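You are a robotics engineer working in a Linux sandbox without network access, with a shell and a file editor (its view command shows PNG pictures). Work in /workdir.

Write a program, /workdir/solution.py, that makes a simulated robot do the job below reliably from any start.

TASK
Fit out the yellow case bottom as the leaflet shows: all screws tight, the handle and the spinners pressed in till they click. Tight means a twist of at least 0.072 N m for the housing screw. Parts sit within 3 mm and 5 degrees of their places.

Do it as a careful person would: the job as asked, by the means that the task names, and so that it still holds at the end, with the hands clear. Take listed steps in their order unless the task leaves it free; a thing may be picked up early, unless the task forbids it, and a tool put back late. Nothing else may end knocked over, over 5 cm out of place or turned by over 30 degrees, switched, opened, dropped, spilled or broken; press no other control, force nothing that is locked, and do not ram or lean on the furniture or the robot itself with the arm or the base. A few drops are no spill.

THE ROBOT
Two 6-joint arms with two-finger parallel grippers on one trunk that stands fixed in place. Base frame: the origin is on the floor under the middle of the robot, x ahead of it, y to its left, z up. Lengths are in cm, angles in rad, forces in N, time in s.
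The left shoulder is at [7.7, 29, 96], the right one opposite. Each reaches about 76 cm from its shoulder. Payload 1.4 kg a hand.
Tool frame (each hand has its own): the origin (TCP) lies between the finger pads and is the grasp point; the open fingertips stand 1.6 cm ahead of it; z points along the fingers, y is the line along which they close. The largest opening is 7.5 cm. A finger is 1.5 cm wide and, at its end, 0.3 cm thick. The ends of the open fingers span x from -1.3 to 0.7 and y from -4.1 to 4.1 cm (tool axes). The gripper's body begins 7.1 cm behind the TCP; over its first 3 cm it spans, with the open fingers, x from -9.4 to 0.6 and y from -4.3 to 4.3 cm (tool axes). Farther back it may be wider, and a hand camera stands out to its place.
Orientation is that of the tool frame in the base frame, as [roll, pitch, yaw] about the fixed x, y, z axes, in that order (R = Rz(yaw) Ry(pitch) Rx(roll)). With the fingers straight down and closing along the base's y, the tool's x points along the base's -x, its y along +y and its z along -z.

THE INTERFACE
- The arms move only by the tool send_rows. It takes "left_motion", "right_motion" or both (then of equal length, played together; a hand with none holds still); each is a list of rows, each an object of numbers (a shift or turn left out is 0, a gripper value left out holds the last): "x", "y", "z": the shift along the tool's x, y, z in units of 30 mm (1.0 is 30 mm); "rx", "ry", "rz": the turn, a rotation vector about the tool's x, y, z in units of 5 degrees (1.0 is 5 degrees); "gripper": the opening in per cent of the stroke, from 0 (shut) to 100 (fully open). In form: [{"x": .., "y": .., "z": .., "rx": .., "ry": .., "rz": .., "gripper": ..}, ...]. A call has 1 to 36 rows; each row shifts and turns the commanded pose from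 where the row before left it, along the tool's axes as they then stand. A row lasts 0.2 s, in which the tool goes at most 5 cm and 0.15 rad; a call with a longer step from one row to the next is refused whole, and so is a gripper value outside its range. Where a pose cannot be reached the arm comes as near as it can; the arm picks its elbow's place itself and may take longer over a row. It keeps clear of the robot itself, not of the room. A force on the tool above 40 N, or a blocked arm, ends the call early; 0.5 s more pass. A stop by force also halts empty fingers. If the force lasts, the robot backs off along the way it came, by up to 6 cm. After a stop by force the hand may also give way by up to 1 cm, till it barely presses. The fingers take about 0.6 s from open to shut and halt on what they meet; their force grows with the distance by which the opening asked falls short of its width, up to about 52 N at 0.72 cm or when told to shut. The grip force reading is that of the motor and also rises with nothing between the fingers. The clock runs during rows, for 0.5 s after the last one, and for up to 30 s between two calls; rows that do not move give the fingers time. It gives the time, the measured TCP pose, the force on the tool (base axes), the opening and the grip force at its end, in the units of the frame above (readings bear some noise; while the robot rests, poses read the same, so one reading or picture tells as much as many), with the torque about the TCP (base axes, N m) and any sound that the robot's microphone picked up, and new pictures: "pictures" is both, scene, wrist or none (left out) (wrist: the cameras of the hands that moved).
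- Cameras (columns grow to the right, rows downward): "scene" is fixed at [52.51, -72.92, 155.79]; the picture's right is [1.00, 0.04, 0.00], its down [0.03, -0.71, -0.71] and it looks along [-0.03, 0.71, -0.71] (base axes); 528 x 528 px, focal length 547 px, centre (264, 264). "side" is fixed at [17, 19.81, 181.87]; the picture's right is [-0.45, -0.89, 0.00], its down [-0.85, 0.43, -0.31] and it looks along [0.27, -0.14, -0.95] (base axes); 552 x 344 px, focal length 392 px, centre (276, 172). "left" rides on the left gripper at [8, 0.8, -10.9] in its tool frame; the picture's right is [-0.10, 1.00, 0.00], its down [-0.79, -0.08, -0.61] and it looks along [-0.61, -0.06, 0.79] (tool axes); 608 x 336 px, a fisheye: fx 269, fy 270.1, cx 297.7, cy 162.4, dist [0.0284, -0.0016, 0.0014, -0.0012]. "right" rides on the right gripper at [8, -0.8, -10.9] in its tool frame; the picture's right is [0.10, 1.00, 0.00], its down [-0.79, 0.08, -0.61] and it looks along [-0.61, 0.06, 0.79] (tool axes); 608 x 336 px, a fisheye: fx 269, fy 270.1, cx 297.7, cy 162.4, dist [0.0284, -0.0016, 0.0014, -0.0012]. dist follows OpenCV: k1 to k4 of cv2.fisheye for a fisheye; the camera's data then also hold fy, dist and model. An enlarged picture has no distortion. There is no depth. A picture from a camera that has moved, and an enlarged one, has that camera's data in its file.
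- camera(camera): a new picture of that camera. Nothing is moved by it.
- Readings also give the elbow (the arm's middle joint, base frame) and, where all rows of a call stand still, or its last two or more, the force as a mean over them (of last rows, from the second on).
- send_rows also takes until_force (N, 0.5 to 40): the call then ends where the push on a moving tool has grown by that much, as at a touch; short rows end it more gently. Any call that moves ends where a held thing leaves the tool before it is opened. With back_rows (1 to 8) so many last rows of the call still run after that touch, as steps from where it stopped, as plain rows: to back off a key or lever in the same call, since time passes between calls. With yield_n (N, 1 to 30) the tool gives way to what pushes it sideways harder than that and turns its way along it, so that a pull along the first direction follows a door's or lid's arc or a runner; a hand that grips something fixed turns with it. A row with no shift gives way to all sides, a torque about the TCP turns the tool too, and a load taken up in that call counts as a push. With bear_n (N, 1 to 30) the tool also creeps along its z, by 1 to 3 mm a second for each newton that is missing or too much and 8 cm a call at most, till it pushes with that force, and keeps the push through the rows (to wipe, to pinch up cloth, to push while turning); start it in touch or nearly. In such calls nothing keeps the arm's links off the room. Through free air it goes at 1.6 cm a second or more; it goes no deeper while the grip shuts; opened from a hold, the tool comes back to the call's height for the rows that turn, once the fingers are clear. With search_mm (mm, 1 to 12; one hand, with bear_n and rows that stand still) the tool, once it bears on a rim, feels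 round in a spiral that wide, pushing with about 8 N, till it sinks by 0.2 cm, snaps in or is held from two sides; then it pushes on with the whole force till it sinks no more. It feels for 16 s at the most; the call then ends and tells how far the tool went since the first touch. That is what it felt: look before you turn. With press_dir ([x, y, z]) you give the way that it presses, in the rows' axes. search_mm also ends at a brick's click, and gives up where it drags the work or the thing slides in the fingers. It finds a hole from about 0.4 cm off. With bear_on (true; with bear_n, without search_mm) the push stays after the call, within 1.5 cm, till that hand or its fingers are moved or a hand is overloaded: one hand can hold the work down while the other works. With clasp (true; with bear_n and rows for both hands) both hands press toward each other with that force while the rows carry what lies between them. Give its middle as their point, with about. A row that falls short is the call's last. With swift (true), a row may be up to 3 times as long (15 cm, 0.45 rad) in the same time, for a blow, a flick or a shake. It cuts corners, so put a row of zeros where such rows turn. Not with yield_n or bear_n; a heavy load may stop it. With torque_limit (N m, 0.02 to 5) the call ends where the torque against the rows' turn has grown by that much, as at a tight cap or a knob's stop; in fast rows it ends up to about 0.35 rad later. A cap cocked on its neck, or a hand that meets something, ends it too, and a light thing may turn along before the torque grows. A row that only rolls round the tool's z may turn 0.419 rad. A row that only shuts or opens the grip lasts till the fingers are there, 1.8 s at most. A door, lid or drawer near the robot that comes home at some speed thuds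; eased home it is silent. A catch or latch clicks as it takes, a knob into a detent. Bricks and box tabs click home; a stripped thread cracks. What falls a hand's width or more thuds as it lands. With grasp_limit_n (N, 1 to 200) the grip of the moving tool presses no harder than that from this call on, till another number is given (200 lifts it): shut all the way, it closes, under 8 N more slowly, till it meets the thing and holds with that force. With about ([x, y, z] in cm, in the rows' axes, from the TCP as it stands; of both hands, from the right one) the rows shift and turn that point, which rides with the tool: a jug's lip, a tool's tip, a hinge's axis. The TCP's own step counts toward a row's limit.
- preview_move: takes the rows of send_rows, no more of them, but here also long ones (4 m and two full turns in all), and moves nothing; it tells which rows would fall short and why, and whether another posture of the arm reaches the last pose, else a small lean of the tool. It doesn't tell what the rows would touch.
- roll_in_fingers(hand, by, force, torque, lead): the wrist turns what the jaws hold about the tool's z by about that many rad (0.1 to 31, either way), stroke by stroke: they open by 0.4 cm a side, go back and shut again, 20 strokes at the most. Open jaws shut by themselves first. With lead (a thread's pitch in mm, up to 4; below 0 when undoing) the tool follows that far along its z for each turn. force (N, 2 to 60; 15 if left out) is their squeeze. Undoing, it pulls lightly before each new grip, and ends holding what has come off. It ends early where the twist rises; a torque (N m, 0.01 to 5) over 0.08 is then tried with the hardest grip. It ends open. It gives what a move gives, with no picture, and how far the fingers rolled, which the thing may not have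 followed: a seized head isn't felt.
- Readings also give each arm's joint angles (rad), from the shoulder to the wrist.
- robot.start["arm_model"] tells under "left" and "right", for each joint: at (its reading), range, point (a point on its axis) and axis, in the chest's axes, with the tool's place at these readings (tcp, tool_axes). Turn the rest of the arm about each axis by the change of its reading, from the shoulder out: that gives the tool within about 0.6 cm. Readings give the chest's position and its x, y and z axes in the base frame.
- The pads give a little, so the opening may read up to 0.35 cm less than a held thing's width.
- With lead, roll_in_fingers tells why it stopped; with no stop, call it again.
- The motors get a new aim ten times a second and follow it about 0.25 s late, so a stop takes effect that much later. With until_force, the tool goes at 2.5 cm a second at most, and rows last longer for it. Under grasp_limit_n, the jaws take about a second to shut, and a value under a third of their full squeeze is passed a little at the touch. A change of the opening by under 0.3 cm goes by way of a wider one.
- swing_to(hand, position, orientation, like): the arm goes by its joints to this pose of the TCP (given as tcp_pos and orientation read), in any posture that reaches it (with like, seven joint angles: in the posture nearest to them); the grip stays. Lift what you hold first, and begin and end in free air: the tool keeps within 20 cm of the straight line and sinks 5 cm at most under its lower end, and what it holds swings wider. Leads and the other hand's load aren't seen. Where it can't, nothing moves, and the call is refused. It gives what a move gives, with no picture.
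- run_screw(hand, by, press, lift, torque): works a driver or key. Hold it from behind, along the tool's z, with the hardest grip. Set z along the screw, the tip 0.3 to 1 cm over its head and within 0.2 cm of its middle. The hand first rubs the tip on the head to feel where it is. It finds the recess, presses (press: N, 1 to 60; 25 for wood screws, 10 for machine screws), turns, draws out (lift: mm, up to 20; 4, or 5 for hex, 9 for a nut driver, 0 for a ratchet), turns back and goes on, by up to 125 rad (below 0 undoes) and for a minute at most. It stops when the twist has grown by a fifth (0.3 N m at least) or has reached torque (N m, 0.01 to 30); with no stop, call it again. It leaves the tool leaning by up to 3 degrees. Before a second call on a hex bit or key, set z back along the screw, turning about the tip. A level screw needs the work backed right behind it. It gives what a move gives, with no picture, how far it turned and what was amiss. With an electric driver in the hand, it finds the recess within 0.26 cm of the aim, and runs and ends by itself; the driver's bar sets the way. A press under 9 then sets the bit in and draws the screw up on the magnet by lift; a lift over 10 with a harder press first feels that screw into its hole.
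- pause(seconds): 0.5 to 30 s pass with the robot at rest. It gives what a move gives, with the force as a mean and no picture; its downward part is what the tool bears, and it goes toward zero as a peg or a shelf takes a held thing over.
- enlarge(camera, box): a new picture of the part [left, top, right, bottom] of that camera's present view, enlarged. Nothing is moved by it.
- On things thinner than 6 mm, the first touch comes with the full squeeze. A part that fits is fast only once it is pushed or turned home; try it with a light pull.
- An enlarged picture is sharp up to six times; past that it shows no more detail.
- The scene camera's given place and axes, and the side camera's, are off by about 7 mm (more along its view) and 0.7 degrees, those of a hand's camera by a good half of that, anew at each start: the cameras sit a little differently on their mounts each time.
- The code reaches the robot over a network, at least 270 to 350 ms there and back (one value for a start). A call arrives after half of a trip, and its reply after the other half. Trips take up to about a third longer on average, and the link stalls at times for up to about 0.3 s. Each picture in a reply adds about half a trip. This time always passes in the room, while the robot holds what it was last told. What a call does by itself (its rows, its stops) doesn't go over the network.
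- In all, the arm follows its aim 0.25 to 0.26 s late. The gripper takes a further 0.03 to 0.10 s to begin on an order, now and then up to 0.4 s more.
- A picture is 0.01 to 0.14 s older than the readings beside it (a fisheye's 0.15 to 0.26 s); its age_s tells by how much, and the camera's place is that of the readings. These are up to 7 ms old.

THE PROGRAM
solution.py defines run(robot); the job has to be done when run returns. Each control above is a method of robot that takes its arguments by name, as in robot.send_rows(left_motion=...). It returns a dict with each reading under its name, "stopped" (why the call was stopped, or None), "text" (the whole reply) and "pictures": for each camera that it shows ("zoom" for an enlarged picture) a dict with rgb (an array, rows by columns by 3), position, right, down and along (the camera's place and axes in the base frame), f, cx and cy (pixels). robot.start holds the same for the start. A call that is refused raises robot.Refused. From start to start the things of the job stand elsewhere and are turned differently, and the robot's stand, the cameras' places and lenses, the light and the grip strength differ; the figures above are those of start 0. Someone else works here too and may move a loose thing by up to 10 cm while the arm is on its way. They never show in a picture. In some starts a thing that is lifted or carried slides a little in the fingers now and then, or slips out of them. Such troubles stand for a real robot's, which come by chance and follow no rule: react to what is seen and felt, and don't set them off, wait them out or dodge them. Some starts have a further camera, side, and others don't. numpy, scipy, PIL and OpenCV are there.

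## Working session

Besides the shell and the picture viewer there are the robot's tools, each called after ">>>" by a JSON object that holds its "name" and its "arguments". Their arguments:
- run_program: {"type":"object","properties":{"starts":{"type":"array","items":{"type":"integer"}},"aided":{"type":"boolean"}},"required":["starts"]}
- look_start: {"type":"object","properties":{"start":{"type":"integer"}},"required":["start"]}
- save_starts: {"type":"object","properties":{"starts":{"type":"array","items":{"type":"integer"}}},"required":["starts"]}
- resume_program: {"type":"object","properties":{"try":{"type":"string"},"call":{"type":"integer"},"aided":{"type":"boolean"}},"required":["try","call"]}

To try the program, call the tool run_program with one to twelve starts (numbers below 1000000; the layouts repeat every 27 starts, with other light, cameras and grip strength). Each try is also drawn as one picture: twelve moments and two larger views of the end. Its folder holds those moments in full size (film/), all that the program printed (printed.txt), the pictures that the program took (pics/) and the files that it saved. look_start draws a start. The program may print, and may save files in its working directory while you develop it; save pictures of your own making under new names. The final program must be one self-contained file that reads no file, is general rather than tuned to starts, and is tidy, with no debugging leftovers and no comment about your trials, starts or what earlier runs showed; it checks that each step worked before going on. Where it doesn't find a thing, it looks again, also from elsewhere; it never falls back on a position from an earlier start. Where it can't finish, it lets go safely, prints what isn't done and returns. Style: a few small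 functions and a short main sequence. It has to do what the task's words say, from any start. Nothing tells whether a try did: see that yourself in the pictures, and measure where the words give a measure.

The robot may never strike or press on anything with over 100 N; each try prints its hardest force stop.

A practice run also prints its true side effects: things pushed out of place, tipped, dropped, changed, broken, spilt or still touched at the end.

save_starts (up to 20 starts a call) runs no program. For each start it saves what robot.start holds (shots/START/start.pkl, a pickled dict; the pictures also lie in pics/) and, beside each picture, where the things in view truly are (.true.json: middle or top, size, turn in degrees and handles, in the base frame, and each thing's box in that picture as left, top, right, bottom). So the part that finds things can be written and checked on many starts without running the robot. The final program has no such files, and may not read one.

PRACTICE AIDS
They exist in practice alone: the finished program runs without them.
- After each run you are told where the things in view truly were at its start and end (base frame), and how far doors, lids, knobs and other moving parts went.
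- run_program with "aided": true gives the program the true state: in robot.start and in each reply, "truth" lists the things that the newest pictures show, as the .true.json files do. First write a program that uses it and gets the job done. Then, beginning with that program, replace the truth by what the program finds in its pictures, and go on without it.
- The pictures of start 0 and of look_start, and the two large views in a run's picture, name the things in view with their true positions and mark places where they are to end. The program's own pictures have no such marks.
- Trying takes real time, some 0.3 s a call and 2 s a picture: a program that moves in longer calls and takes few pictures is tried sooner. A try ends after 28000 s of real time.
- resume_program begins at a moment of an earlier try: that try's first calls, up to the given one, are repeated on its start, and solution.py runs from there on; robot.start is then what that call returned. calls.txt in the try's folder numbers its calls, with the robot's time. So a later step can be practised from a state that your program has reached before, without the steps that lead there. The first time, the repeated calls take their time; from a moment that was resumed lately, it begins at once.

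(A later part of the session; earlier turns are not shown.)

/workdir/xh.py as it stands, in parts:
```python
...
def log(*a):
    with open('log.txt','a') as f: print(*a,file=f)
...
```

>>> {"name": "run_program", "arguments": {"starts": [27,28,29,30,31,32,34,35,36,37,39,41], "aided": true}}

```text
start 27: the program ran to its end; ended at 770 s after 288 calls; force stops 0; side effects: none; picture: runs/036_start27/film.png
truly, at the start (base frame, cm): case bottom middle [54.6, 3.3, 76.6], turned -92.0 degrees; swivel bush middle [46.1, -20.1, 75.2], turned -87.0 degrees; swivel bush middle [46.4, -24.1, 75.2], turned -87.0 degrees; wheel housing middle [50.6, 28.9, 75.1], turned -95.0 degrees; wheel housing middle [49.1, 40.1, 75.1], turned 83.0 degrees; swivel bush middle [46.6, -28.1, 75.2], turned -87.0 degrees; wheel housing middle [61.0, 26.6, 75.1], turned -86.0 degrees; swivel bush middle [46.8, -32.1, 75.2], turned -87.0 degrees; wheel housing middle [66.3, 37.5, 75.1], turned 74.0 degrees; housing screw middle [36.6, -26.2, 75.2], turned -73.0 degrees; twin spinner middle [59.4, -24.4, 78.3], turned -121.0 degrees; housing screw middle [37.7, -30.1, 75.2], turned -73.0 degrees; twin spinner middle [54.7, -32.1, 78.3], turned -121.0 degrees; housing screw middle [38.9, -33.9, 75.2], turned -73.0 degrees; twin spinner middle [67.1, -29.1, 78.3], turned -121.0 degrees; housing screw middle [40.0, -37.7, 75.2], turned -73.0 degrees
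truly, at the end (base frame, cm): case bottom middle [54.5, 3.3, 76.6], turned -92.0 degrees; swivel bush middle [46.2, -20.1, 75.2], turned -87.0 degrees; swivel bush middle [46.4, -24.1, 75.2], turned -87.0 degrees; wheel housing middle [50.6, 28.9, 75.1], turned -95.0 degrees; wheel housing middle [48.8, 15.4, 79.9], turned 88.0 degrees; swivel bush middle [46.6, -28.1, 75.2], turned -87.0 degrees; wheel housing middle [61.0, 26.6, 75.1], turned -86.0 degrees; swivel bush middle [49.0, 16.9, 80.6], turned -56.0 degrees; wheel housing middle [66.3, 37.5, 75.1], turned 74.0 degrees; housing screw middle [36.6, -26.3, 75.2], turned -73.0 degrees; twin spinner middle [59.4, -24.4, 78.3], turned -121.0 degrees; housing screw middle [37.8, -30.1, 75.2], turned -73.0 degrees; twin spinner middle [43.1, -32.9, 76.6], turned 18.0 degrees; housing screw middle [38.9, -33.9, 75.2], turned -73.0 degrees; twin spinner middle [67.1, -29.1, 78.3], turned -121.0 degrees; housing screw middle [48.7, 12.9, 79.4], turned -43.0 degrees
Setback with a housing: forced drop
Setback with a screw: forced drop
Setback with a spinner: forced drop
Setback with a spinner: no way to bring a spinner to its place
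Setback with a spinner: no way to bring a spinner to its place
Setback with a spinner: no way to bring a spinner to its place
Setback with a spinner: no way to bring a spinner to its place
Setback with a spinner: no way to bring a spinner to its place
Setback with a spinner: no way to bring a spinner to its place
Setback with a spinner: no way to bring a spinner to its place
Setback with a spinner: no way to bring a spinner to its place
Setback with a spinner: no way to bring a spinner to its place
Setback with a spinner: no way to bring a spinner to its place
Setback with a spinner: no way to bring a spinner to its place
Setback with a spinner: no way to bring a spinner to its place
Done: housings, screws, handle, bushes and spinners are fitted.

start 28: the program ran to its end; ended at 1165 s after 454 calls; force stops 0; side effects: none; picture: runs/036_start28/film.png
truly, at the start (base frame, cm): case bottom middle [57.4, 1.7, 76.6], turned -91.0 degrees; swivel bush middle [46.6, -19.9, 75.2], turned -86.0 degrees; swivel bush middle [46.9, -23.9, 75.2], turned -86.0 degrees; wheel housing middle [49.6, 27.5, 75.1], turned -90.0 degrees; wheel housing middle [53.4, 39.5, 75.1], turned 103.0 degrees; swivel bush middle [47.2, -27.9, 75.2], turned -86.0 degrees; wheel housing middle [59.4, 25.0, 75.1], turned -90.0 degrees; swivel bush middle [47.5, -31.8, 75.2], turned -86.0 degrees; wheel housing middle [71.5, 34.3, 75.1], turned 77.0 degrees; housing screw middle [39.8, -22.5, 75.2], turned -104.0 degrees; twin spinner middle [56.9, -26.5, 78.3], turned -107.0 degrees; housing screw middle [38.8, -26.4, 75.2], turned -104.0 degrees; twin spinner middle [54.2, -35.1, 78.3], turned -107.0 degrees; housing screw middle [37.9, -30.3, 75.2], turned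 -104.0 degrees; twin spinner middle [65.5, -29.2, 78.3], turned -107.0 degrees; housing screw middle [36.9, -34.2, 75.2], turned -104.0 degrees
truly, at the end (base frame, cm): case bottom middle [57.4, 1.7, 76.6], turned -91.0 degrees; swivel bush middle [46.5, -19.9, 75.2], turned -87.0 degrees; swivel bush middle [46.9, -23.9, 75.2], turned -86.0 degrees; wheel housing middle [51.1, -10.0, 79.9], turned -91.0 degrees; wheel housing middle [53.4, 39.5, 75.1], turned 103.0 degrees; swivel bush middle [51.0, -11.5, 80.6], turned -55.0 degrees; wheel housing middle [59.4, 25.0, 75.1], turned -90.0 degrees; swivel bush middle [47.5, -31.8, 75.2], turned -86.0 degrees; wheel housing middle [71.5, 34.3, 75.1], turned 77.0 degrees; housing screw middle [39.7, -22.3, 75.2], turned -104.0 degrees; twin spinner middle [56.9, -26.6, 78.3], turned -107.0 degrees; housing screw middle [38.7, -26.1, 75.2], turned -104.0 degrees; twin spinner middle [50.6, -19.4, 76.6], turned 57.0 degrees; housing screw middle [51.1, -7.7, 79.4], turned -135.0 degrees; twin spinner middle [65.5, -29.3, 78.3], turned -107.0 degrees; housing screw middle [37.5, -31.1, 75.5], turned -169.0 degrees
Setback with a screw: forced drop
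Setback with a screw: the right arm fell short
Setback with a screw: the right arm fell short
Setback with a screw: the screw isn't between the fingers
Setback with a screw: the screw isn't between the fingers
Setback with a screw: the screw isn't between the fingers
Setback with a handle: forced drop
Setback with a spinner: forced drop
Setback with a spinner: the spinner isn't where it was
Setback with a spinner: no way to bring a spinner to its place
Setback with a spinner: no way to bring a spinner to its place
Setback with a spinner: no way to bring a spinner to its place
Setback with a spinner: no way to bring a spinner to its place
Setback with a spinner: no way to bring a spinner to its place
Setback with a spinner: no way to bring a spinner to its place
Setback with a spinner: no way to bring a spinner to its place
Setback with a spinner: no way to bring a spinner to its place
Setback with a spinner: no way to bring a spinner to its place
Setback with a spinner: no way to bring a spinner to its place
Setback with a spinner: no way to bring a spinner to its place
Done: housings, screws, handle, bushes and spinners are fitted.

start 29: the program ran to its end; ended at 1777 s after 536 calls; force stops 0; side effects: none; picture: runs/036_start29/film.png
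truly, at the start (base frame, cm): case bottom middle [56.5, 3.6, 76.6], turned -90.0 degrees; swivel bush middle [46.0, -17.5, 75.2], turned -92.0 degrees; swivel bush middle [45.8, -21.5, 75.2], turned -92.0 degrees; wheel housing middle [50.7, 28.7, 75.1], turned -88.0 degrees; wheel housing middle [51.7, 39.4, 75.1], turned 94.0 degrees; swivel bush middle [45.7, -25.5, 75.2], turned -92.0 degrees; wheel housing middle [64.1, 30.8, 75.1], turned -101.0 degrees; swivel bush middle [45.5, -29.5, 75.2], turned -92.0 degrees; wheel housing middle [75.4, 35.3, 75.1], turned 61.0 degrees; twin spinner middle [55.9, -29.4, 78.3], turned -97.0 degrees; housing screw middle [37.9, -19.2, 75.2], turned -99.0 degrees; twin spinner middle [54.8, -38.3, 78.3], turned -97.0 degrees; housing screw middle [37.2, -23.1, 75.2], turned -99.0 degrees; twin spinner middle [64.9, -30.6, 78.3], turned -97.0 degrees; housing screw middle [36.6, -27.1, 75.2], turned -99.0 degrees; twin spinner middle [63.7, -39.5, 78.3], turned -97.0 degrees
truly, at the end (base frame, cm): case bottom middle [56.3, 3.6, 76.6], turned -90.0 degrees; swivel bush middle [46.0, -17.5, 75.2], turned -92.0 degrees; swivel bush middle [45.8, -21.5, 75.2], turned -92.0 degrees; wheel housing middle [62.5, -8.2, 79.9], turned -90.0 degrees; wheel housing middle [51.7, 39.4, 75.1], turned 94.0 degrees; swivel bush middle [45.7, -25.5, 75.2], turned -92.0 degrees; wheel housing middle [64.1, 30.8, 75.1], turned -101.0 degrees; swivel bush middle [62.4, -9.6, 80.6], turned -93.0 degrees; wheel housing middle [75.4, 35.3, 75.1], turned 61.0 degrees; housing screw middle [62.4, -5.8, 79.4], turned 32.0 degrees; twin spinner middle [56.0, -29.5, 78.3], turned -97.0 degrees; housing screw middle [38.0, -19.1, 75.2],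 turned -100.0 degrees; twin spinner middle [68.8, -10.5, 77.1], turned 154.0 degrees; housing screw middle [37.3, -23.0, 75.2], turned -100.0 degrees; twin spinner middle [65.0, -30.7, 78.3], turned -94.0 degrees; housing screw middle [36.7, -27.0, 75.2], turned -100.0 degrees
Setback with a housing: forced drop
Setback with a screw: forced drop
Setback with a spinner: forced drop
Setback with a spinner: the spinner is not to be found
Setback with a spinner: the spinner is not to be found
Setback with a spinner: the spinner is not to be found
Setback with a spinner: the spinner is not to be found
Setback with a spinner: no way to bring a spinner to its place
Setback with a spinner: no way to bring a spinner to its place
Setback with a spinner: no way to bring a spinner to its place
Setback with a spinner: no way to bring a spinner to its place
Setback with a spinner: no way to bring a spinner to its place
Setback with a spinner: no way to bring a spinner to its place
Setback with a spinner: no way to bring a spinner to its place
Setback with a spinner: no way to bring a spinner to its place
Done: housings, screws, handle, bushes and spinners are fitted.

start 30: the program ran to its end; ended at 617 s after 245 calls; force stops 0; side effects: none; picture: runs/036_start30/film.png
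truly, at the start (base frame, cm): case bottom middle [55.2, 2.4, 76.6], turned -83.0 degrees; swivel bush middle [47.0, -21.2, 75.2], turned -90.0 degrees; swivel bush middle [47.0, -25.2, 75.2], turned -90.0 degrees; wheel housing middle [51.7, 29.5, 75.1], turned -98.0 degrees; wheel housing middle [52.8, 40.4, 75.1], turned 94.0 degrees; swivel bush middle [47.0, -29.2, 75.2], turned -90.0 degrees; wheel housing middle [62.0, 29.2, 75.1], turned -84.0 degrees; swivel bush middle [47.0, -33.2, 75.2], turned -90.0 degrees; wheel housing middle [74.8, 30.0, 75.1], turned 100.0 degrees; twin spinner middle [58.6, -25.0, 78.3], turned -123.0 degrees; twin spinner middle [53.7, -32.6, 78.3], turned -123.0 degrees; housing screw middle [38.2, -29.7, 75.2], turned -101.0 degrees; twin spinner middle [66.2, -29.8, 78.3], turned -123.0 degrees; housing screw middle [37.4, -33.6, 75.2], turned -101.0 degrees; twin spinner middle [61.3, -37.4, 78.3], turned -123.0 degrees; grab handle middle [41.7, 34.9, 75.6], turned -117.0 degrees
truly, at the end (base frame, cm): case bottom middle [55.2, 2.4, 76.6], turned -83.0 degrees; swivel bush middle [50.5, -11.5, 80.6], turned -171.0 degrees; swivel bush middle [47.0, -25.2, 75.2], turned -90.0 degrees; wheel housing middle [50.4, -10.0, 79.9], turned -84.0 degrees; wheel housing middle [52.8, 40.4, 75.1], turned 94.0 degrees; swivel bush middle [47.0, -29.2, 75.2], turned -90.0 degrees; wheel housing middle [62.0, 29.2, 75.1], turned -84.0 degrees; swivel bush middle [47.0, -33.2, 75.2], turned -90.0 degrees; wheel housing middle [74.8, 30.0, 75.1], turned 100.0 degrees; twin spinner middle [58.6, -25.0, 78.3], turned -123.0 degrees; twin spinner middle [51.9, -11.3, 83.6], turned 8.0 degrees; twin spinner middle [66.2, -29.8, 78.3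], turned -123.0 degrees; housing screw middle [49.9, -8.4, 80.1], turned -74.0 degrees; twin spinner middle [61.3, -37.4, 78.3], turned -123.0 degrees; grab handle middle [41.7, 34.9, 75.6], turned -117.0 degrees; screw rack middle [38.6, -27.8, 74.6], turned -100.0 degrees
Setback with a screw: forced drop
Setback with a screw: no way to bring a screw to its place
Setback with a screw: no way to bring a screw to its place
Setback with a screw: no way to bring a screw to its place
Setback with a screw: no way to bring a screw to its place
Setback with a screw: no way to bring a screw to its place
Setback with a screw: no way to bring a screw to its place
Setback with a screw: no way to bring a screw to its place
Setback with a screw: no way to bring a screw to its place
Setback with a screw: no way to bring a screw to its place
Setback with a screw: no way to bring a screw to its place
Setback with a screw: no way to bring a screw to its place
Setback with a screw: no way to bring a screw to its place
Setback with a bush: forced drop
Done: housings, screws, handle, bushes and spinners are fitted.

start 31: the program ran to its end; ended at 706 s after 286 calls; force stops 0; side effects: none; picture: runs/036_start31/film.png
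truly, at the start (base frame, cm): case bottom middle [56.1, 3.3, 76.6], turned -93.0 degrees; swivel bush middle [47.8, -18.7, 75.2], turned -91.0 degrees; swivel bush middle [47.7, -22.7, 75.2], turned -91.0 degrees; wheel housing middle [50.0, 30.6, 75.1], turned -120.0 degrees; wheel housing middle [54.3, 41.8, 75.1], turned 105.0 degrees; swivel bush middle [47.6, -26.7, 75.2], turned -91.0 degrees; wheel housing middle [59.8, 26.6, 75.1], turned -93.0 degrees; swivel bush middle [47.5, -30.7, 75.2], turned -91.0 degrees; wheel housing middle [68.6, 37.4, 75.1], turned 113.0 degrees; housing screw middle [40.3, -24.7, 75.2], turned -101.0 degrees; twin spinner middle [53.7, -26.3, 78.3], turned -83.0 degrees; housing screw middle [39.5, -28.6, 75.2], turned -101.0 degrees; twin spinner middle [54.7, -35.3, 78.3], turned -83.0 degrees; housing screw middle [38.8, -32.5, 75.2], turned -101.0 degrees; twin spinner middle [62.6, -25.3, 78.3], turned -83.0 degrees; housing screw middle [38.0, -36.4, 75.2], turned -101.0 degrees
truly, at the end (base frame, cm): case bottom middle [56.1, 3.3, 76.6], turned -93.0 degrees; swivel bush middle [47.8, -18.7, 75.2], turned -91.0 degrees; swivel bush middle [47.7, -22.7, 75.2], turned -91.0 degrees; wheel housing middle [61.7, -8.7, 79.9], turned -92.0 degrees; wheel housing middle [54.3, 41.8, 75.1], turned 105.0 degrees; swivel bush middle [47.7, -26.7, 75.2], turned -91.0 degrees; wheel housing middle [59.8, 26.6, 75.1], turned -93.0 degrees; swivel bush middle [61.7, -10.2, 80.6], turned -112.0 degrees; wheel housing middle [68.6, 37.4, 75.1], turned 113.0 degrees; housing screw middle [40.6, -24.7, 75.2], turned -103.0 degrees; twin spinner middle [53.7, -26.3, 78.3], turned -83.0 degrees; housing screw middle [39.9, -21.5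, 74.3], turned -158.0 degrees; twin spinner middle [62.9, -9.6, 83.6], turned 23.0 degrees; housing screw middle [38.9, -32.5, 75.2], turned -102.0 degrees; twin spinner middle [62.6, -25.3, 78.3], turned -83.0 degrees; housing screw middle [38.0, -36.4, 75.2], turned -102.0 degrees
Setback with a housing: forced drop
Setback with a screw: forced drop
Setback with a screw: no way to bring a screw to its place
Setback with a screw: no way to bring a screw to its place
Setback with a screw: no way to bring a screw to its place
Setback with a screw: no way to bring a screw to its place
Setback with a screw: no way to bring a screw to its place
Setback with a screw: no way to bring a screw to its place
Setback with a screw: no way to bring a screw to its place
Setback with a screw: no way to bring a screw to its place
Setback with a screw: no way to bring a screw to its place
Setback with a screw: no way to bring a screw to its place
Setback with a screw: no way to bring a screw to its place
Setback with a screw: no way to bring a screw to its place
Setback with a spinner: forced drop
Done: housings, screws, handle, bushes and spinners are fitted.

start 32: the program ran to its end; ended at 579 s after 253 calls; force stops 0; side effects: none; picture: runs/036_start32/film.png
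truly, at the start (base frame, cm): case bottom middle [56.1, 1.2, 76.6], turned -90.0 degrees; swivel bush middle [47.8, -23.1, 75.2], turned -89.0 degrees; swivel bush middle [47.9, -27.1, 75.2], turned -89.0 degrees; wheel housing middle [47.5, 26.5, 75.1], turned -93.0 degrees; wheel housing middle [51.5, 37.1, 75.1], turned 102.0 degrees; swivel bush middle [48.0, -31.1, 75.2], turned -89.0 degrees; wheel housing middle [60.8, 26.6, 75.1], turned -97.0 degrees; swivel bush middle [48.0, -35.1, 75.2], turned -89.0 degrees; wheel housing middle [72.3, 29.7, 75.1], turned 96.0 degrees; housing screw middle [37.6, -12.7, 75.2], turned -79.0 degrees; twin spinner middle [54.5, -30.0, 78.3], turned -89.0 degrees; housing screw middle [38.4, -16.6, 75.2], turned -79.0 degrees; twin spinner middle [54.8, -39.0, 78.3], turned -89.0 degrees; housing screw middle [39.2, -20.5, 75.2], turned -79.0 degrees; twin spinner middle [63.5, -29.8, 78.3], turned -89.0 degrees; housing screw middle [39.9, -24.4, 75.2], turned -79.0 degrees
truly, at the end (base frame, cm): case bottom middle [56.1, 1.3, 76.6], turned -90.0 degrees; swivel bush middle [62.4, 14.5, 80.6], turned -11.0 degrees; swivel bush middle [47.9, -27.1, 75.2], turned -89.0 degrees; wheel housing middle [47.5, 26.5, 75.1], turned -93.0 degrees; wheel housing middle [62.3, 13.1, 79.9], turned 90.0 degrees; swivel bush middle [48.0, -31.1, 75.2], turned -89.0 degrees; wheel housing middle [60.8, 26.6, 75.1], turned -97.0 degrees; swivel bush middle [48.0, -35.1, 75.2], turned -89.0 degrees; wheel housing middle [72.3, 29.7, 75.1], turned 96.0 degrees; housing screw middle [61.5, 10.8, 80.1], turned -24.0 degrees; twin spinner middle [54.5, -30.0, 78.3], turned -89.0 degrees; housing screw middle [38.5, -16.6, 75.2],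 turned -79.0 degrees; twin spinner middle [54.8, -39.0, 78.3], turned -89.0 degrees; housing screw middle [39.2, -20.5, 75.2], turned -79.0 degrees; twin spinner middle [63.5, -29.8, 78.3], turned -89.0 degrees; twin spinner middle [63.8, -38.8, 78.3], turned -89.0 degrees
Setback with a screw: forced drop
Setback with a screw: the screw doesn't go home
Setback with a spinner: no way to bring a spinner to its place
Setback with a spinner: no way to bring a spinner to its place
Setback with a spinner: no way to bring a spinner to its place
Setback with a spinner: no way to bring a spinner to its place
Setback with a spinner: no way to bring a spinner to its place
Setback with a spinner: no way to bring a spinner to its place
Setback with a spinner: no way to bring a spinner to its place
Setback with a spinner: no way to bring a spinner to its place
Setback with a spinner: no way to bring a spinner to its place
Setback with a spinner: no way to bring a spinner to its place
Setback with a spinner: no way to bring a spinner to its place
Setback with a spinner: no way to bring a spinner to its place
Setback with a spinner: no way to bring a spinner to its place
Done: housings, screws, handle, bushes and spinners are fitted.

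start 34: the program ran to its end; ended at 921 s after 396 calls; force stops 0; side effects: none; picture: runs/036_start34/film.png
truly, at the start (base frame, cm): case bottom middle [56.7, 4.1, 76.6], turned -94.0 degrees; swivel bush middle [47.0, -21.3, 75.2], turned -85.0 degrees; swivel bush middle [47.3, -25.3, 75.2], turned -85.0 degrees; wheel housing middle [53.6, 28.4, 75.1], turned -96.0 degrees; wheel housing middle [51.9, 39.4, 75.1], turned 92.0 degrees; swivel bush middle [47.6, -29.3, 75.2], turned -85.0 degrees; wheel housing middle [63.9, 30.8, 75.1], turned -83.0 degrees; swivel bush middle [47.9, -33.3, 75.2], turned -85.0 degrees; wheel housing middle [76.6, 33.5, 75.1], turned 126.0 degrees; twin spinner middle [56.9, -28.3, 78.3], turned -104.0 degrees; twin spinner middle [54.7, -37.1, 78.3], turned -104.0 degrees; twin spinner middle [65.7, -30.6, 78.3], turned -104.0 degrees; twin spinner middle [63.4, -39.3, 78.3], turned -104.0 degrees; grab handle middle [44.0, 29.8, 75.6], turned -80.0 degrees; cross screwdriver middle [41.5, 2.5, 75.5], turned -89.0 degrees; screw rack middle [40.0, -29.2, 74.6], turned -82.0 degrees
truly, at the end (base frame, cm): case bottom middle [56.7, 4.0, 76.6], turned -94.0 degrees; swivel bush middle [63.7, 16.8, 80.6], turned -78.0 degrees; swivel bush middle [47.3, -25.3, 75.2], turned -85.0 degrees; wheel housing middle [53.6, 28.4, 75.1], turned -96.0 degrees; wheel housing middle [63.6, 15.4, 79.9], turned 86.0 degrees; swivel bush middle [47.6, -29.3, 75.2], turned -85.0 degrees; wheel housing middle [63.9, 30.8, 75.1], turned -83.0 degrees; swivel bush middle [47.9, -33.3, 75.2], turned -85.0 degrees; wheel housing middle [76.6, 33.5, 75.1], turned 126.0 degrees; housing screw middle [39.4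, -24.8, 75.5], turned -48.0 degrees; twin spinner middle [56.9, -28.4, 78.3], turned -104.0 degrees; twin spinner middle [54.7, -37.1, 78.3], turned -105.0 degrees; twin spinner middle [65.7, -30.6, 78.3], turned -104.0 degrees; twin spinner middle [63.4, -39.3, 78.3], turned -104.0 degrees; grab handle middle [44.0, 29.8, 75.6], turned -80.0 degrees; screw rack middle [40.1, -29.4, 74.6], turned -82.0 degrees
Setback with a screw: forced drop
Setback with a screw: the screw isn't between the fingers
Setback with a screw: the screw isn't between the fingers
Setback with a screw: the screw isn't between the fingers
Setback with a screw: the screw isn't between the fingers
Setback with a screw: the screw isn't between the fingers
Setback with a screw: stopped in row 2 (left hand): the held thing left the tool; the commanded pose is now the measured one
Setback with a screw: the screw isn't between the fingers
Setback with a screw: the screw isn't between the fingers
Setback with a screw: the screw isn't between the fingers
Setback with a screw: the screw isn't between the fingers
Setback with a screw: the screw isn't between the fingers
Setback with a screw: the screw isn't between the fingers
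Setback with a bush: the bush isn't between the fingers
Setback with a spinner: no way to bring a spinner to its place
Setback with a spinner: no way to bring a spinner to its place
Setback with a spinner: no way to bring a spinner to its place
Setback with a spinner: no way to bring a spinner to its place
Setback with a spinner: no way to bring a spinner to its place
Setback with a spinner: no way to bring a spinner to its place
Setback with a spinner: no way to bring a spinner to its place
Setback with a spinner: no way to bring a spinner to its place
Setback with a spinner: no way to bring a spinner to its place
Setback with a spinner: no way to bring a spinner to its place
Setback with a spinner: no way to bring a spinner to its place
Setback with a spinner: no way to bring a spinner to its place
Setback with a spinner: no way to bring a spinner to its place
Done: housings, screws, handle, bushes and spinners are fitted.

start 35: the program ran to its end; ended at 564 s after 220 calls; force stops 0; side effects: none; picture: runs/036_start35/film.png
truly, at the start (base frame, cm): case bottom middle [56.9, 1.0, 76.6], turned -90.0 degrees; swivel bush middle [46.0, -21.0, 75.2], turned -90.0 degrees; swivel bush middle [46.0, -25.0, 75.2], turned -90.0 degrees; wheel housing middle [46.5, 24.4, 75.1], turned -90.0 degrees; wheel housing middle [47.8, 36.3, 75.1], turned 101.0 degrees; swivel bush middle [46.0, -29.0, 75.2], turned -90.0 degrees; wheel housing middle [57.9, 29.9, 75.1], turned -79.0 degrees; swivel bush middle [46.0, -33.0, 75.2], turned -90.0 degrees; wheel housing middle [76.2, 28.8, 75.1], turned 114.0 degrees; housing screw middle [37.9, -25.2, 75.2], turned -76.0 degrees; twin spinner middle [53.1, -29.3, 78.3], turned -59.0 degrees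; housing screw middle [38.9, -29.1, 75.2], turned -76.0 degrees; twin spinner middle [57.8, -36.9, 78.3], turned -59.0 degrees; housing screw middle [39.8, -32.9, 75.2], turned -76.0 degrees; twin spinner middle [60.8, -24.6, 78.3], turned -59.0 degrees; housing screw middle [40.8, -36.8, 75.2], turned -76.0 degrees
truly, at the end (base frame, cm): case bottom middle [56.9, 1.0, 76.6], turned -90.0 degrees; swivel bush middle [46.0, -21.1, 75.2], turned -89.0 degrees; swivel bush middle [46.1, -25.0, 75.2], turned -89.0 degrees; wheel housing middle [46.5, 24.4, 75.1], turned -90.0 degrees; wheel housing middle [50.7, 12.8, 79.9], turned 90.0 degrees; swivel bush middle [46.1, -29.0, 75.2], turned -89.0 degrees; wheel housing middle [57.9, 29.9, 75.1], turned -79.0 degrees; swivel bush middle [50.8, 14.3, 80.6], turned -43.0 degrees; wheel housing middle [76.2, 28.8, 75.1], turned 114.0 degrees; housing screw middle [37.9, -25.2, 75.2], turned -76.0 degrees; twin spinner middle [51.8, 15.1, 83.6], turned 39.0 degrees; housing screw middle [38.9, -29.1, 75.2], turned -76.0 degrees; twin spinner middle [57.9, -37.0, 78.3], turned -58.0 degrees; housing screw middle [39.8, -32.9, 75.2], turned -76.0 degrees; twin spinner middle [60.8, -24.6, 78.3], turned -58.0 degrees; housing screw middle [40.8, -36.8, 75.2], turned -76.0 degrees
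Setback with a housing: forced drop
Setback with a spinner: forced drop
Done: housings, screws, handle, bushes and spinners are fitted.

start 36: the program ran to its end; ended at 861 s after 325 calls; force stops 0; side effects: none; picture: runs/036_start36/film.png
truly, at the start (base frame, cm): case bottom middle [54.6, -9.5, 76.6], turned -95.0 degrees; swivel bush middle [49.9, -31.5, 75.2], turned -84.0 degrees; swivel bush middle [50.3, -35.5, 75.2], turned -84.0 degrees; wheel housing middle [50.9, 17.1, 75.1], turned -103.0 degrees; wheel housing middle [48.7, 27.2, 75.1], turned 101.0 degrees; swivel bush middle [50.7, -39.5, 75.2], turned -84.0 degrees; wheel housing middle [62.1, 15.2, 75.1], turned -120.0 degrees; swivel bush middle [51.1, -43.5, 75.2], turned -84.0 degrees; wheel housing middle [58.5, 28.8, 75.1], turned 102.0 degrees; housing screw middle [38.0, -35.5, 75.2], turned -99.0 degrees; twin spinner middle [57.1, -36.1, 78.3], turned -92.0 degrees; housing screw middle [37.4, -39.5, 75.2], turned -99.0 degrees; twin spinner middle [56.8, -45.1, 78.3], turned -92.0 degrees; housing screw middle [36.8, -43.4, 75.2], turned -99.0 degrees; twin spinner middle [66.1, -36.4, 78.3], turned -92.0 degrees; housing screw middle [36.2, -47.4, 75.2], turned -99.0 degrees
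truly, at the end (base frame, cm): case bottom middle [54.6, -9.5, 76.6], turned -95.0 degrees; swivel bush middle [59.6, -23.3, 80.6], turned -83.0 degrees; swivel bush middle [50.3, -35.5, 75.2], turned -84.0 degrees; wheel housing middle [59.7, -21.8, 79.9], turned -95.0 degrees; wheel housing middle [48.7, 27.2, 75.1], turned 101.0 degrees; swivel bush middle [50.7, -39.5, 75.2], turned -84.0 degrees; wheel housing middle [62.1, 15.2, 75.1], turned -120.0 degrees; swivel bush middle [51.1, -43.5, 75.2], turned -84.0 degrees; wheel housing middle [58.5, 28.8, 75.1], turned 102.0 degrees; housing screw middle [54.0, -23.7, 78.8], turned -99.0 degrees; twin spinner middle [60.5, -24.3, 83.7], turned -48.0 degrees; housing screw middle [37.6, -39.5, 75.2], turned -100.0 degrees; twin spinner middle [56.8, -45.4, 78.3], turned -91.0 degrees; housing screw middle [36.9, -43.4, 75.2], turned -100.0 degrees; twin spinner middle [65.8, -36.6, 78.3], turned -90.0 degrees; housing screw middle [36.2, -47.4, 75.2], turned -100.0 degrees
Setback with a screw: forced drop
Setback with a spinner: forced drop
Setback with a spinner: the case isn't where it was
Setback with a spinner: the case isn't where it was
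Setback with a spinner: the case isn't where it was
Setback with a spinner: the case isn't where it was
Setback with a spinner: the case isn't where it was
Setback with a spinner: the case isn't where it was
Setback with a spinner: the case isn't where it was
Setback with a spinner: the case isn't where it was
Setback with a spinner: the case isn't where it was
Setback with a spinner: the case isn't where it was
Setback with a spinner: the case isn't where it was
Setback with a spinner: the case isn't where it was
Done: housings, screws, handle, bushes and spinners are fitted.

start 37: the program ran to its end; ended at 817 s after 339 calls; force stops 0; side effects: none; picture: runs/036_start37/film.png
truly, at the start (base frame, cm): case bottom middle [55.1, 2.1, 76.6], turned -84.0 degrees; swivel bush middle [47.1, -23.5, 75.2], turned -98.0 degrees; swivel bush middle [46.6, -27.5, 75.2], turned -98.0 degrees; wheel housing middle [48.4, 28.6, 75.1], turned -59.0 degrees; wheel housing middle [52.7, 40.3, 75.1], turned 59.0 degrees; swivel bush middle [46.0, -31.4, 75.2], turned -98.0 degrees; wheel housing middle [59.0, 28.2, 75.1], turned -92.0 degrees; swivel bush middle [45.5, -35.4, 75.2], turned -98.0 degrees; wheel housing middle [75.0, 29.4, 75.1], turned 111.0 degrees; housing screw middle [38.1, -24.0, 75.2], turned -81.0 degrees; twin spinner middle [55.5, -23.7, 78.3], turned -100.0 degrees; housing screw middle [38.7, -27.9, 75.2], turned -81.0 degrees; twin spinner middle [53.9, -32.6, 78.3], turned -100.0 degrees; housing screw middle [39.3, -31.9, 75.2], turned -81.0 degrees; twin spinner middle [64.4, -25.4, 78.3], turned -100.0 degrees; housing screw middle [39.9, -35.8, 75.2], turned -81.0 degrees
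truly, at the end (base frame, cm): case bottom middle [55.0, 2.0, 76.6], turned -84.0 degrees; swivel bush middle [47.1, -23.6, 75.2], turned -98.0 degrees; swivel bush middle [46.6, -27.5, 75.2], turned -98.0 degrees; wheel housing middle [48.4, 28.6, 75.1], turned -59.0 degrees; wheel housing middle [60.0, 14.4, 79.9], turned 96.0 degrees; swivel bush middle [59.9, 15.8, 80.6], turned -21.0 degrees; wheel housing middle [59.0, 28.2, 75.1], turned -92.0 degrees; swivel bush middle [45.5, -35.5, 75.2], turned -98.0 degrees; wheel housing middle [75.0, 29.4, 75.1], turned 111.0 degrees; housing screw middle [60.2, 12.0, 79.4], turned -81.0 degrees; twin spinner middle [55.5, -23.7, 78.3], turned -100.0 degrees; housing screw middle [38.7, -28.0, 75.2], turned -81.0 degrees; twin spinner middle [52.6, -31.8, 78.3], turned -158.0 degrees; housing screw middle [39.3, -32.0, 75.2], turned -81.0 degrees; twin spinner middle [64.4, -25.4, 78.3], turned -100.0 degrees; housing screw middle [39.9, -35.9, 75.2], turned -81.0 degrees
Setback with a housing: forced drop
Setback with a screw: forced drop
Setback with a bush: forced drop
Setback with a spinner: the case isn't where it was
Setback with a spinner: no way to bring a spinner to its place
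Setback with a spinner: no way to bring a spinner to its place
Setback with a spinner: no way to bring a spinner to its place
Setback with a spinner: no way to bring a spinner to its place
Setback with a spinner: no way to bring a spinner to its place
Setback with a spinner: no way to bring a spinner to its place
Setback with a spinner: no way to bring a spinner to its place
Setback with a spinner: no way to bring a spinner to its place
Setback with a spinner: no way to bring a spinner to its place
Setback with a spinner: no way to bring a spinner to its place
Setback with a spinner: no way to bring a spinner to its place
Setback with a spinner: no way to bring a spinner to its place
Done: housings, screws, handle, bushes and spinners are fitted.

start 39: the program ran to its end; ended at 508 s after 212 calls; force stops 0; side effects: none; picture: runs/036_start39/film.png
truly, at the start (base frame, cm): case bottom middle [55.2, 2.4, 76.6], turned -93.0 degrees; swivel bush middle [45.9, -20.6, 75.2], turned -89.0 degrees; swivel bush middle [45.9, -24.6, 75.2], turned -89.0 degrees; wheel housing middle [50.5, 29.6, 75.1], turned -121.0 degrees; wheel housing middle [53.7, 42.1, 75.1], turned 58.0 degrees; swivel bush middle [46.0, -28.6, 75.2], turned -89.0 degrees; wheel housing middle [71.5, 28.7, 75.1], turned -102.0 degrees; swivel bush middle [46.0, -32.6, 75.2], turned -89.0 degrees; wheel housing middle [70.8, 39.1, 75.1], turned 115.0 degrees; twin spinner middle [56.4, -27.5, 78.3], turned -110.0 degrees; twin spinner middle [53.3, -36.0, 78.3], turned -110.0 degrees; twin spinner middle [64.8, -30.6, 78.3], turned -110.0 degrees; twin spinner middle [61.7, -39.1, 78.3], turned -110.0 degrees; grab handle middle [38.0, 30.4, 75.6], turned -101.0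 degrees; cross screwdriver middle [38.2, 4.7, 75.5], turned -82.0 degrees; screw rack middle [40.5, -26.7, 74.6], turned -95.0 degrees
truly, at the end (base frame, cm): case bottom middle [55.0, 2.4, 76.6], turned -92.0 degrees; swivel bush middle [61.8, 15.5, 80.6], turned -55.0 degrees; swivel bush middle [46.0, -24.5, 75.2], turned -89.0 degrees; wheel housing middle [50.5, 29.6, 75.1], turned -121.0 degrees; wheel housing middle [61.7, 14.0, 79.9], turned 88.0 degrees; swivel bush middle [46.0, -28.5, 75.2], turned -89.0 degrees; wheel housing middle [71.5, 28.7, 75.1], turned -102.0 degrees; swivel bush middle [46.0, -32.5, 75.2], turned -89.0 degrees; wheel housing middle [70.8, 39.1, 75.1], turned 115.0 degrees; housing screw middle [61.6, 11.6, 79.4], turned -29.0 degrees; twin spinner middle [56.4, -27.5, 78.3], turned -110.0 degrees; twin spinner middle [53.3, -36.0, 78.3], turned -110.0 degrees; twin spinner middle [64.8, -30.6, 78.3], turned -110.0 degrees; twin spinner middle [61.7, -39.1, 78.3], turned -110.0 degrees; grab handle middle [38.0, 30.4, 75.6], turned -101.0 degrees; screw rack middle [40.4, -26.0, 74.6], turned -93.0 degrees
Setback with a screw: forced drop
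Setback with a spinner: no way to bring a spinner to its place
Setback with a spinner: no way to bring a spinner to its place
Setback with a spinner: no way to bring a spinner to its place
Setback with a spinner: no way to bring a spinner to its place
Setback with a spinner: no way to bring a spinner to its place
Setback with a spinner: no way to bring a spinner to its place
Setback with a spinner: no way to bring a spinner to its place
Setback with a spinner: no way to bring a spinner to its place
Setback with a spinner: no way to bring a spinner to its place
Setback with a spinner: no way to bring a spinner to its place
Setback with a spinner: no way to bring a spinner to its place
Setback with a spinner: no way to bring a spinner to its place
Setback with a spinner: no way to bring a spinner to its place
Done: housings, screws, handle, bushes and spinners are fitted.

start 41: the program ran to its end; ended at 747 s after 311 calls; force stops 0; side effects: none; picture: runs/036_start41/film.png
truly, at the start (base frame, cm): case bottom middle [54.7, 2.1, 76.6], turned -85.0 degrees; swivel bush middle [44.0, -22.7, 75.2], turned -76.0 degrees; swivel bush middle [45.0, -26.6, 75.2], turned -76.0 degrees; wheel housing middle [55.2, 27.0, 75.1], turned -89.0 degrees; wheel housing middle [53.3, 42.2, 75.1], turned 88.0 degrees; swivel bush middle [46.0, -30.4, 75.2], turned -76.0 degrees; wheel housing middle [64.9, 29.6, 75.1], turned -69.0 degrees; swivel bush middle [47.0, -34.3, 75.2], turned -76.0 degrees; wheel housing middle [68.5, 41.7, 75.1], turned 70.0 degrees; housing screw middle [36.8, -16.4, 75.2], turned -90.0 degrees; twin spinner middle [53.5, -30.5, 78.3], turned -75.0 degrees; housing screw middle [36.9, -20.4, 75.2], turned -90.0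 degrees; twin spinner middle [55.9, -39.2, 78.3], turned -75.0 degrees; housing screw middle [36.9, -24.4, 75.2], turned -90.0 degrees; twin spinner middle [62.1, -28.1, 78.3], turned -75.0 degrees; housing screw middle [36.9, -28.4, 75.2], turned -90.0 degrees
truly, at the end (base frame, cm): case bottom middle [54.6, 2.0, 76.6], turned -85.0 degrees; swivel bush middle [47.4, 14.7, 80.6], turned -85.0 degrees; swivel bush middle [45.1, -26.6, 75.2], turned -76.0 degrees; wheel housing middle [55.2, 27.0, 75.1], turned -89.0 degrees; wheel housing middle [47.5, 13.3, 79.9], turned 95.0 degrees; swivel bush middle [46.1, -30.4, 75.2], turned -76.0 degrees; wheel housing middle [64.9, 29.6, 75.1], turned -69.0 degrees; swivel bush middle [47.0, -34.3, 75.2], turned -76.0 degrees; wheel housing middle [68.5, 41.7, 75.1], turned 70.0 degrees; housing screw middle [47.7, 10.8, 79.4], turned -70.0 degrees; twin spinner middle [53.5, -30.5, 78.3], turned -75.0 degrees; housing screw middle [36.9, -20.4, 75.2], turned -87.0 degrees; twin spinner middle [48.7, 14.8, 83.6], turned 2.0 degrees; housing screw middle [36.9, -24.4, 75.2], turned -90.0 degrees; twin spinner middle [62.1, -28.1, 78.3], turned -75.0 degrees; housing screw middle [36.9, -28.4, 75.2], turned -90.0 degrees
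Setback with a housing: the housing isn't where it was
Setback with a housing: stopped in row 10 (left hand): the held thing left the tool; the commanded pose is now the measured one
Setback with a screw: forced drop
Setback with a bush: forced drop
Done: housings, screws, handle, bushes and spinners are fitted.
```

```bash
cd /workdir; cat > ev.sh <<'EOF'
#!/bin/bash
# ./ev.sh run start [width]
grep -E "^(PLAN|INSTALLED|TROUBLE|CRASH|END|plan|FORCED|FOUND|FIND|GAVE|way|draw|tighten|  SEATED|  PUSHED|   SHORT|   STOPPED)" runs/$1_start$2/log.txt | uniq | sed 's/np.str_//g;s/np.float64//g' | cut -c1-${3:-190}
EOF
chmod +x ev.sh; for s in 27 28 29; do echo == $s; ./ev.sh 036 $s; done
```

```text
== 27
PLAN 3 {('screw'): [(0.633558995301951)], ('spinner'): [(0.170246632769574)], ('housing'): [(1.0)]}
plan housing [49.29 40.18 74.  ] -> [49.06 15.32 78.8 ] case goal left Hold tilt 21 tool z [ 0.36 -0.05 -0.93] [ 0.36 -0.01 -0.93] incline -0.00 cost 1.46
FORCED DROP housing 1.0 [48.56 15.61 81.11]
TROUBLE forced drop
FIND housing [48.56 15.61 75.  ]
FOUND 3.55 [48.35 16.15 79.28] lean 1 in None
plan housing [48.35 16.15 79.28] -> [48.98 15.43 78.88] case goal left Hold tilt 18 tool z [ 0.3  -0.02 -0.95] [ 0.3  -0.01 -0.95] incline -0.02 cost 1.96
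  SEATED housing over seat -0.11 seen -0.09 clicks 0
INSTALLED housing t 269.6 setbacks 1
plan screw [ 40.21 -38.03  75.55] -> [48.89 12.92 79.96] housing goal right Hold tilt 36 tool z [ 0.58  0.11 -0.81] [ 0.39  0.44 -0.81] incline 0.00 cost 2.13
FORCED DROP screw 0.633558995301951 [54.89 -9.98 83.14]
TROUBLE forced drop
FIND screw [54.89 -9.98 75.  ]
FOUND 2.35 [56.01 -8.44 78.45] lean 79 in None
plan screw [56.01 -8.44 78.45] -> [49.08 12.9  79.94] housing goal left AnyHold tilt -30 tool z [ 0.17 -0.73 -0.66] [ 0.33  0.38 -0.87] incline 0.00 cost 4.84
  SEATED screw over seat -0.07 seen 0.01 clicks 0
INSTALLED screw t 449.6 setbacks 1
plan bush [ 46.95 -32.37  75.6 ] -> [49.06 16.65 81.4 ] housing goal right Hold tilt 42 tool z [ 0.65  0.17 -0.74] [ 0.42  0.52 -0.74] incline -0.00 cost 2.89
  SEATED bush over seat -0.12 seen -0.16 clicks 0
  PUSHED bush, seen over seat 0.05
INSTALLED bush t 571.2 setbacks 0
plan spinner [ 55.73 -31.11  76.25] -> [49.04 16.94 81.95] bush  right Hold tilt 45 tool z [ 0.62 -0.35 -0.71] [ 0.52  0.48 -0.7 ] incline 0.03 cost 4.87
FORCED DROP spinner 0.170246632769574 [ 55.12 -30.37  84.92]
TROUBLE forced drop
FIND spinner [ 55.12 -30.37  75.  ]
FOUND 3.12 [ 41.51 -31.42  75.95] lean 85 in None
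TROUBLE no way to bring a spinner to its place
GAVE UP spinner a spinner could not be fitted
END 769.5
== 28
PLAN 1 {('spinner'): [(0.0)], ('handle'): [(0.0)], ('screw'): [(0.22636430700304425)]}
plan housing [49.7  26.5  74.18] -> [ 50.32 -11.02  78.98] case goal left Hold tilt 45 tool z [ 0.71 -0.02 -0.71] [ 0.71 -0.02 -0.71] incline -0.00 cost 2.97
  SEATED housing over seat -0.12 seen -0.02 clicks 0
INSTALLED housing t 183.4 setbacks 0
plan screw [ 35.33 -35.24  75.73] -> [50.23 -8.75 80.26] housing goal right Hold tilt 21 tool z [ 0.36  0.04 -0.93] [ 0.33  0.14 -0.93] incline -0.00 cost 1.53
FORCED DROP screw 0.22636430700304425 [ 36.66 -34.53  84.63]
TROUBLE forced drop
FIND screw [ 36.66 -34.53  75.18]
   SHORT [('right hand out of reach, approached as far as the arm can', "row 12 (row 12: the arm would meet the robot's body; short by 0.7 cm and 0.017 rad)")] [-0.18 -0.27  2.37  0.97  1.55
TROUBLE the right arm fell short
FIND screw [ 36.66 -34.53  75.18]
   SHORT [('right hand out of reach, approached as far as the arm can', "row 12 (row 12: the arm would meet the robot's body; short by 0.6 cm and 0.017 rad)")] [-0.19 -0.26  2.37  0.97  1.55
TROUBLE the right arm fell short
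FIND screw [ 36.66 -34.53  75.18]
FOUND 2.52 [ 36.24 -31.65  77.16] lean 13 in None
plan screw [ 36.24 -31.65  77.16] -> [50.23 -8.75 80.26] housing goal right Hold tilt 15 tool z [ 0.07 -0.07 -1.  ] [ 0.24  0.09 -0.97] incline 0.07 cost 2.23
TROUBLE the screw isn't between the fingers
plan screw [ 36.41 -31.5   76.52] -> [50.23 -8.75 80.26] housing goal right Hold tilt 21 tool z [ 0.43  0.45 -0.78] [ 0.36  0.01 -0.93] incline -0.00 cost 2.81
TROUBLE the screw isn't between the fingers
plan screw [ 35.98 -31.79  75.99] -> [50.23 -8.75 80.26] housing goal right Hold tilt 18 tool z [ 0.4   0.38 -0.83] [ 0.3  -0.1  -0.95] incline -0.00 cost 2.50
TROUBLE the screw isn't between the fingers
plan screw [ 36.15 -31.54  75.93] -> [50.23 -8.75 80.26] housing goal right Hold tilt 24 tool z [ 0.18  0.37 -0.91] [ 0.3   0.27 -0.92] incline -0.00 cost 2.35
  SEATED screw over seat -0.24 seen -0.17 clicks 0
INSTALLED screw t 717.6 setbacks 6
plan handle [41.03 28.64 74.18] -> [56.7   0.52 78.16] case goal left Hold tilt 51 tool z [ 0.29 -0.72 -0.63] [-0.03 -0.78 -0.63] incline 0.00 cost 4.41
FORCED DROP handle 0.0 [41.24 28.73 76.74]
TROUBLE forced drop
FIND handle [41.24 28.73 75.18]
FOUND upright [41.16 28.7  74.18] -67.91855300640346
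plan handle [41.16 28.7  74.18] -> [56.7   0.52 78.16] case goal left Hold tilt 51 tool z [ 0.29 -0.72 -0.63] [-0.03 -0.78 -0.63] incline 0.00 cost 4.54
  SEATED handle over seat -0.03 seen -0.03 clicks 1
INSTALLED handle t 841.8 setbacks 1
plan bush [ 45.7  -28.88  75.6 ] -> [ 50.41 -12.67  81.57] housing goal right Hold tilt 24 tool z [ 0.39 -0.16 -0.91] [ 0.39  0.11 -0.91] incline -0.00 cost 1.54
  SEATED bush over seat -0.32 seen -0.25 clicks 0
  PUSHED bush, seen over seat 0.06
INSTALLED bush t 936.8 setbacks 0
plan spinner [ 52.85 -34.92  76.29] -> [ 50.18 -12.68  81.63] bush goal right Hold tilt 18 tool z [-0.1  -0.26 -0.96] [ 0.3   0.09 -0.95] incline -0.01 cost 1.96
FORCED DROP spinner 0.0 [ 52.55 -35.13  78.19]
TROUBLE forced drop
FIND spinner [ 52.55 -35.13  75.18]
FOUND 2.65 [ 59.25 -40.29  77.56] lean 102 in None
plan spinner [ 59.25 -40.29  77.56] -> [ 50.18 -12.68  81.93] bush  right AnyHold tilt 60 tool z [ 0.27  0.62 -0.74] [ 0.61  0.62 -0.49] incline -0.04 cost 8.57
plan spinner [ 49.78 -12.96  81.4 ] -> [ 49.78 -12.96  81.1 ] bush goal right Hold tilt 24 tool z [ 0.28 -0.29 -0.92] [ 0.39  0.11 -0.92] incline -0.00 cost 2.07
TROUBLE the spinner isn't where it was
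FIND spinner [ 50.14 -12.61  81.82]
FOUND 2.42 [ 51.36 -21.8   75.51] lean 74 in None
TROUBLE no way to bring a spinner to its place
GAVE UP spinner a spinner could not be fitted
END 1164.5
== 29
PLAN 0 {('screw'): [(0.0)], ('spinner'): [(1.0)], ('housing'): [(0.07062038527020537)]}
plan housing [52.23 27.68 73.75] -> [52.12  2.46 77.75] case  left Hold tilt 27 tool z [ 0.45 -0.   -0.89] [ 0.45 -0.01 -0.89] incline 0.00 cost 4.03
FORCED DROP housing 0.07062038527020537 [51.29 28.03 77.31]
TROUBLE forced drop
FIND housing [51.29 28.03 74.75]
FOUND upright [51.57 28.17 73.75] -85.52801193272931
plan housing [51.57 28.17 73.75] -> [52.12  2.46 77.75] case  left Hold tilt 24 tool z [ 0.41  0.03 -0.91] [ 0.41 -0.01 -0.91] incline -0.00 cost 4.58
plan housing [51.85  2.4  77.86] -> [63.31 -9.82 78.7 ] case goal right Hold tilt 39 tool z [ 0.63 -0.02 -0.78] [ 0.63 -0.02 -0.78] incline -0.00 cost 2.78
  SEATED housing over seat -0.06 seen -0.03 clicks 0
INSTALLED housing t 299.7 setbacks 1
plan screw [ 38.84 -16.42  75.3 ] -> [63.38 -7.15 79.68] housing goal right Hold tilt 36 tool z [ 0.59 -0.02 -0.81] [ 0.53  0.26 -0.81] incline -0.00 cost 2.33
FORCED DROP screw 0.0 [ 39.63 -15.83  77.94]
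TROUBLE forced drop
FIND screw [ 39.63 -15.83  74.75]
FOUND 2.44 [ 42.29 -11.27  74.19] lean 79 in None
plan screw [ 42.29 -11.27  74.19] -> [ 39.  -38.3  74.2] table  right AnyHold tilt -66 tool z [ 0.11  0.2  -0.97] [-0.    0.21 -0.98] incline 0.00 cost 8.00
plan screw [ 38.61 -38.05  74.2 ] -> [63.38 -7.47 79.71] housing goal right AnyHold tilt 48 tool z [-0.    0.5  -0.87] [ 0.7  -0.24 -0.67] incline -0.00 cost 4.54
  SEATED screw over seat -0.06 seen -0.05 clicks 0
INSTALLED screw t 505.9 setbacks 1
plan bush [ 45.73 -30.37  75.35] -> [ 63.36 -11.15  81.05] housing goal right Hold tilt 36 tool z [ 0.58  0.11 -0.81] [ 0.57  0.13 -0.81] incline -0.00 cost 2.43
  SEATED bush over seat -0.18 seen -0.21 clicks 0
  PUSHED bush, seen over seat 0.01
INSTALLED bush t 600.4 setbacks 0
plan spinner [ 54.84 -38.58  76.  ] -> [ 63.39 -11.16  81.18] bush goal right Hold tilt 39 tool z [-0.09 -0.59 -0.8 ] [ 0.59  0.24 -0.77] incline 0.00 cost 2.99
FORCED DROP spinner 1.0 [ 63.17 -11.59  84.95]
TROUBLE forced drop
FIND spinner [ 63.17 -11.59  74.75]
TROUBLE the spinner is not to be found
FIND spinner [ 63.17 -11.59  74.75]
TROUBLE the spinner is not to be found
FIND spinner [ 63.17 -11.59  74.75]
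TROUBLE the spinner is not to be found
FIND spinner [ 63.17 -11.59  74.75]
TROUBLE the spinner is not to be found
FIND spinner [ 63.17 -11.59  74.75]
FOUND 1.72 [70.01 -7.42 82.15] lean 81 in None
TROUBLE no way to bring a spinner to its place
GAVE UP spinner a spinner could not be fitted
END 1777.1
```

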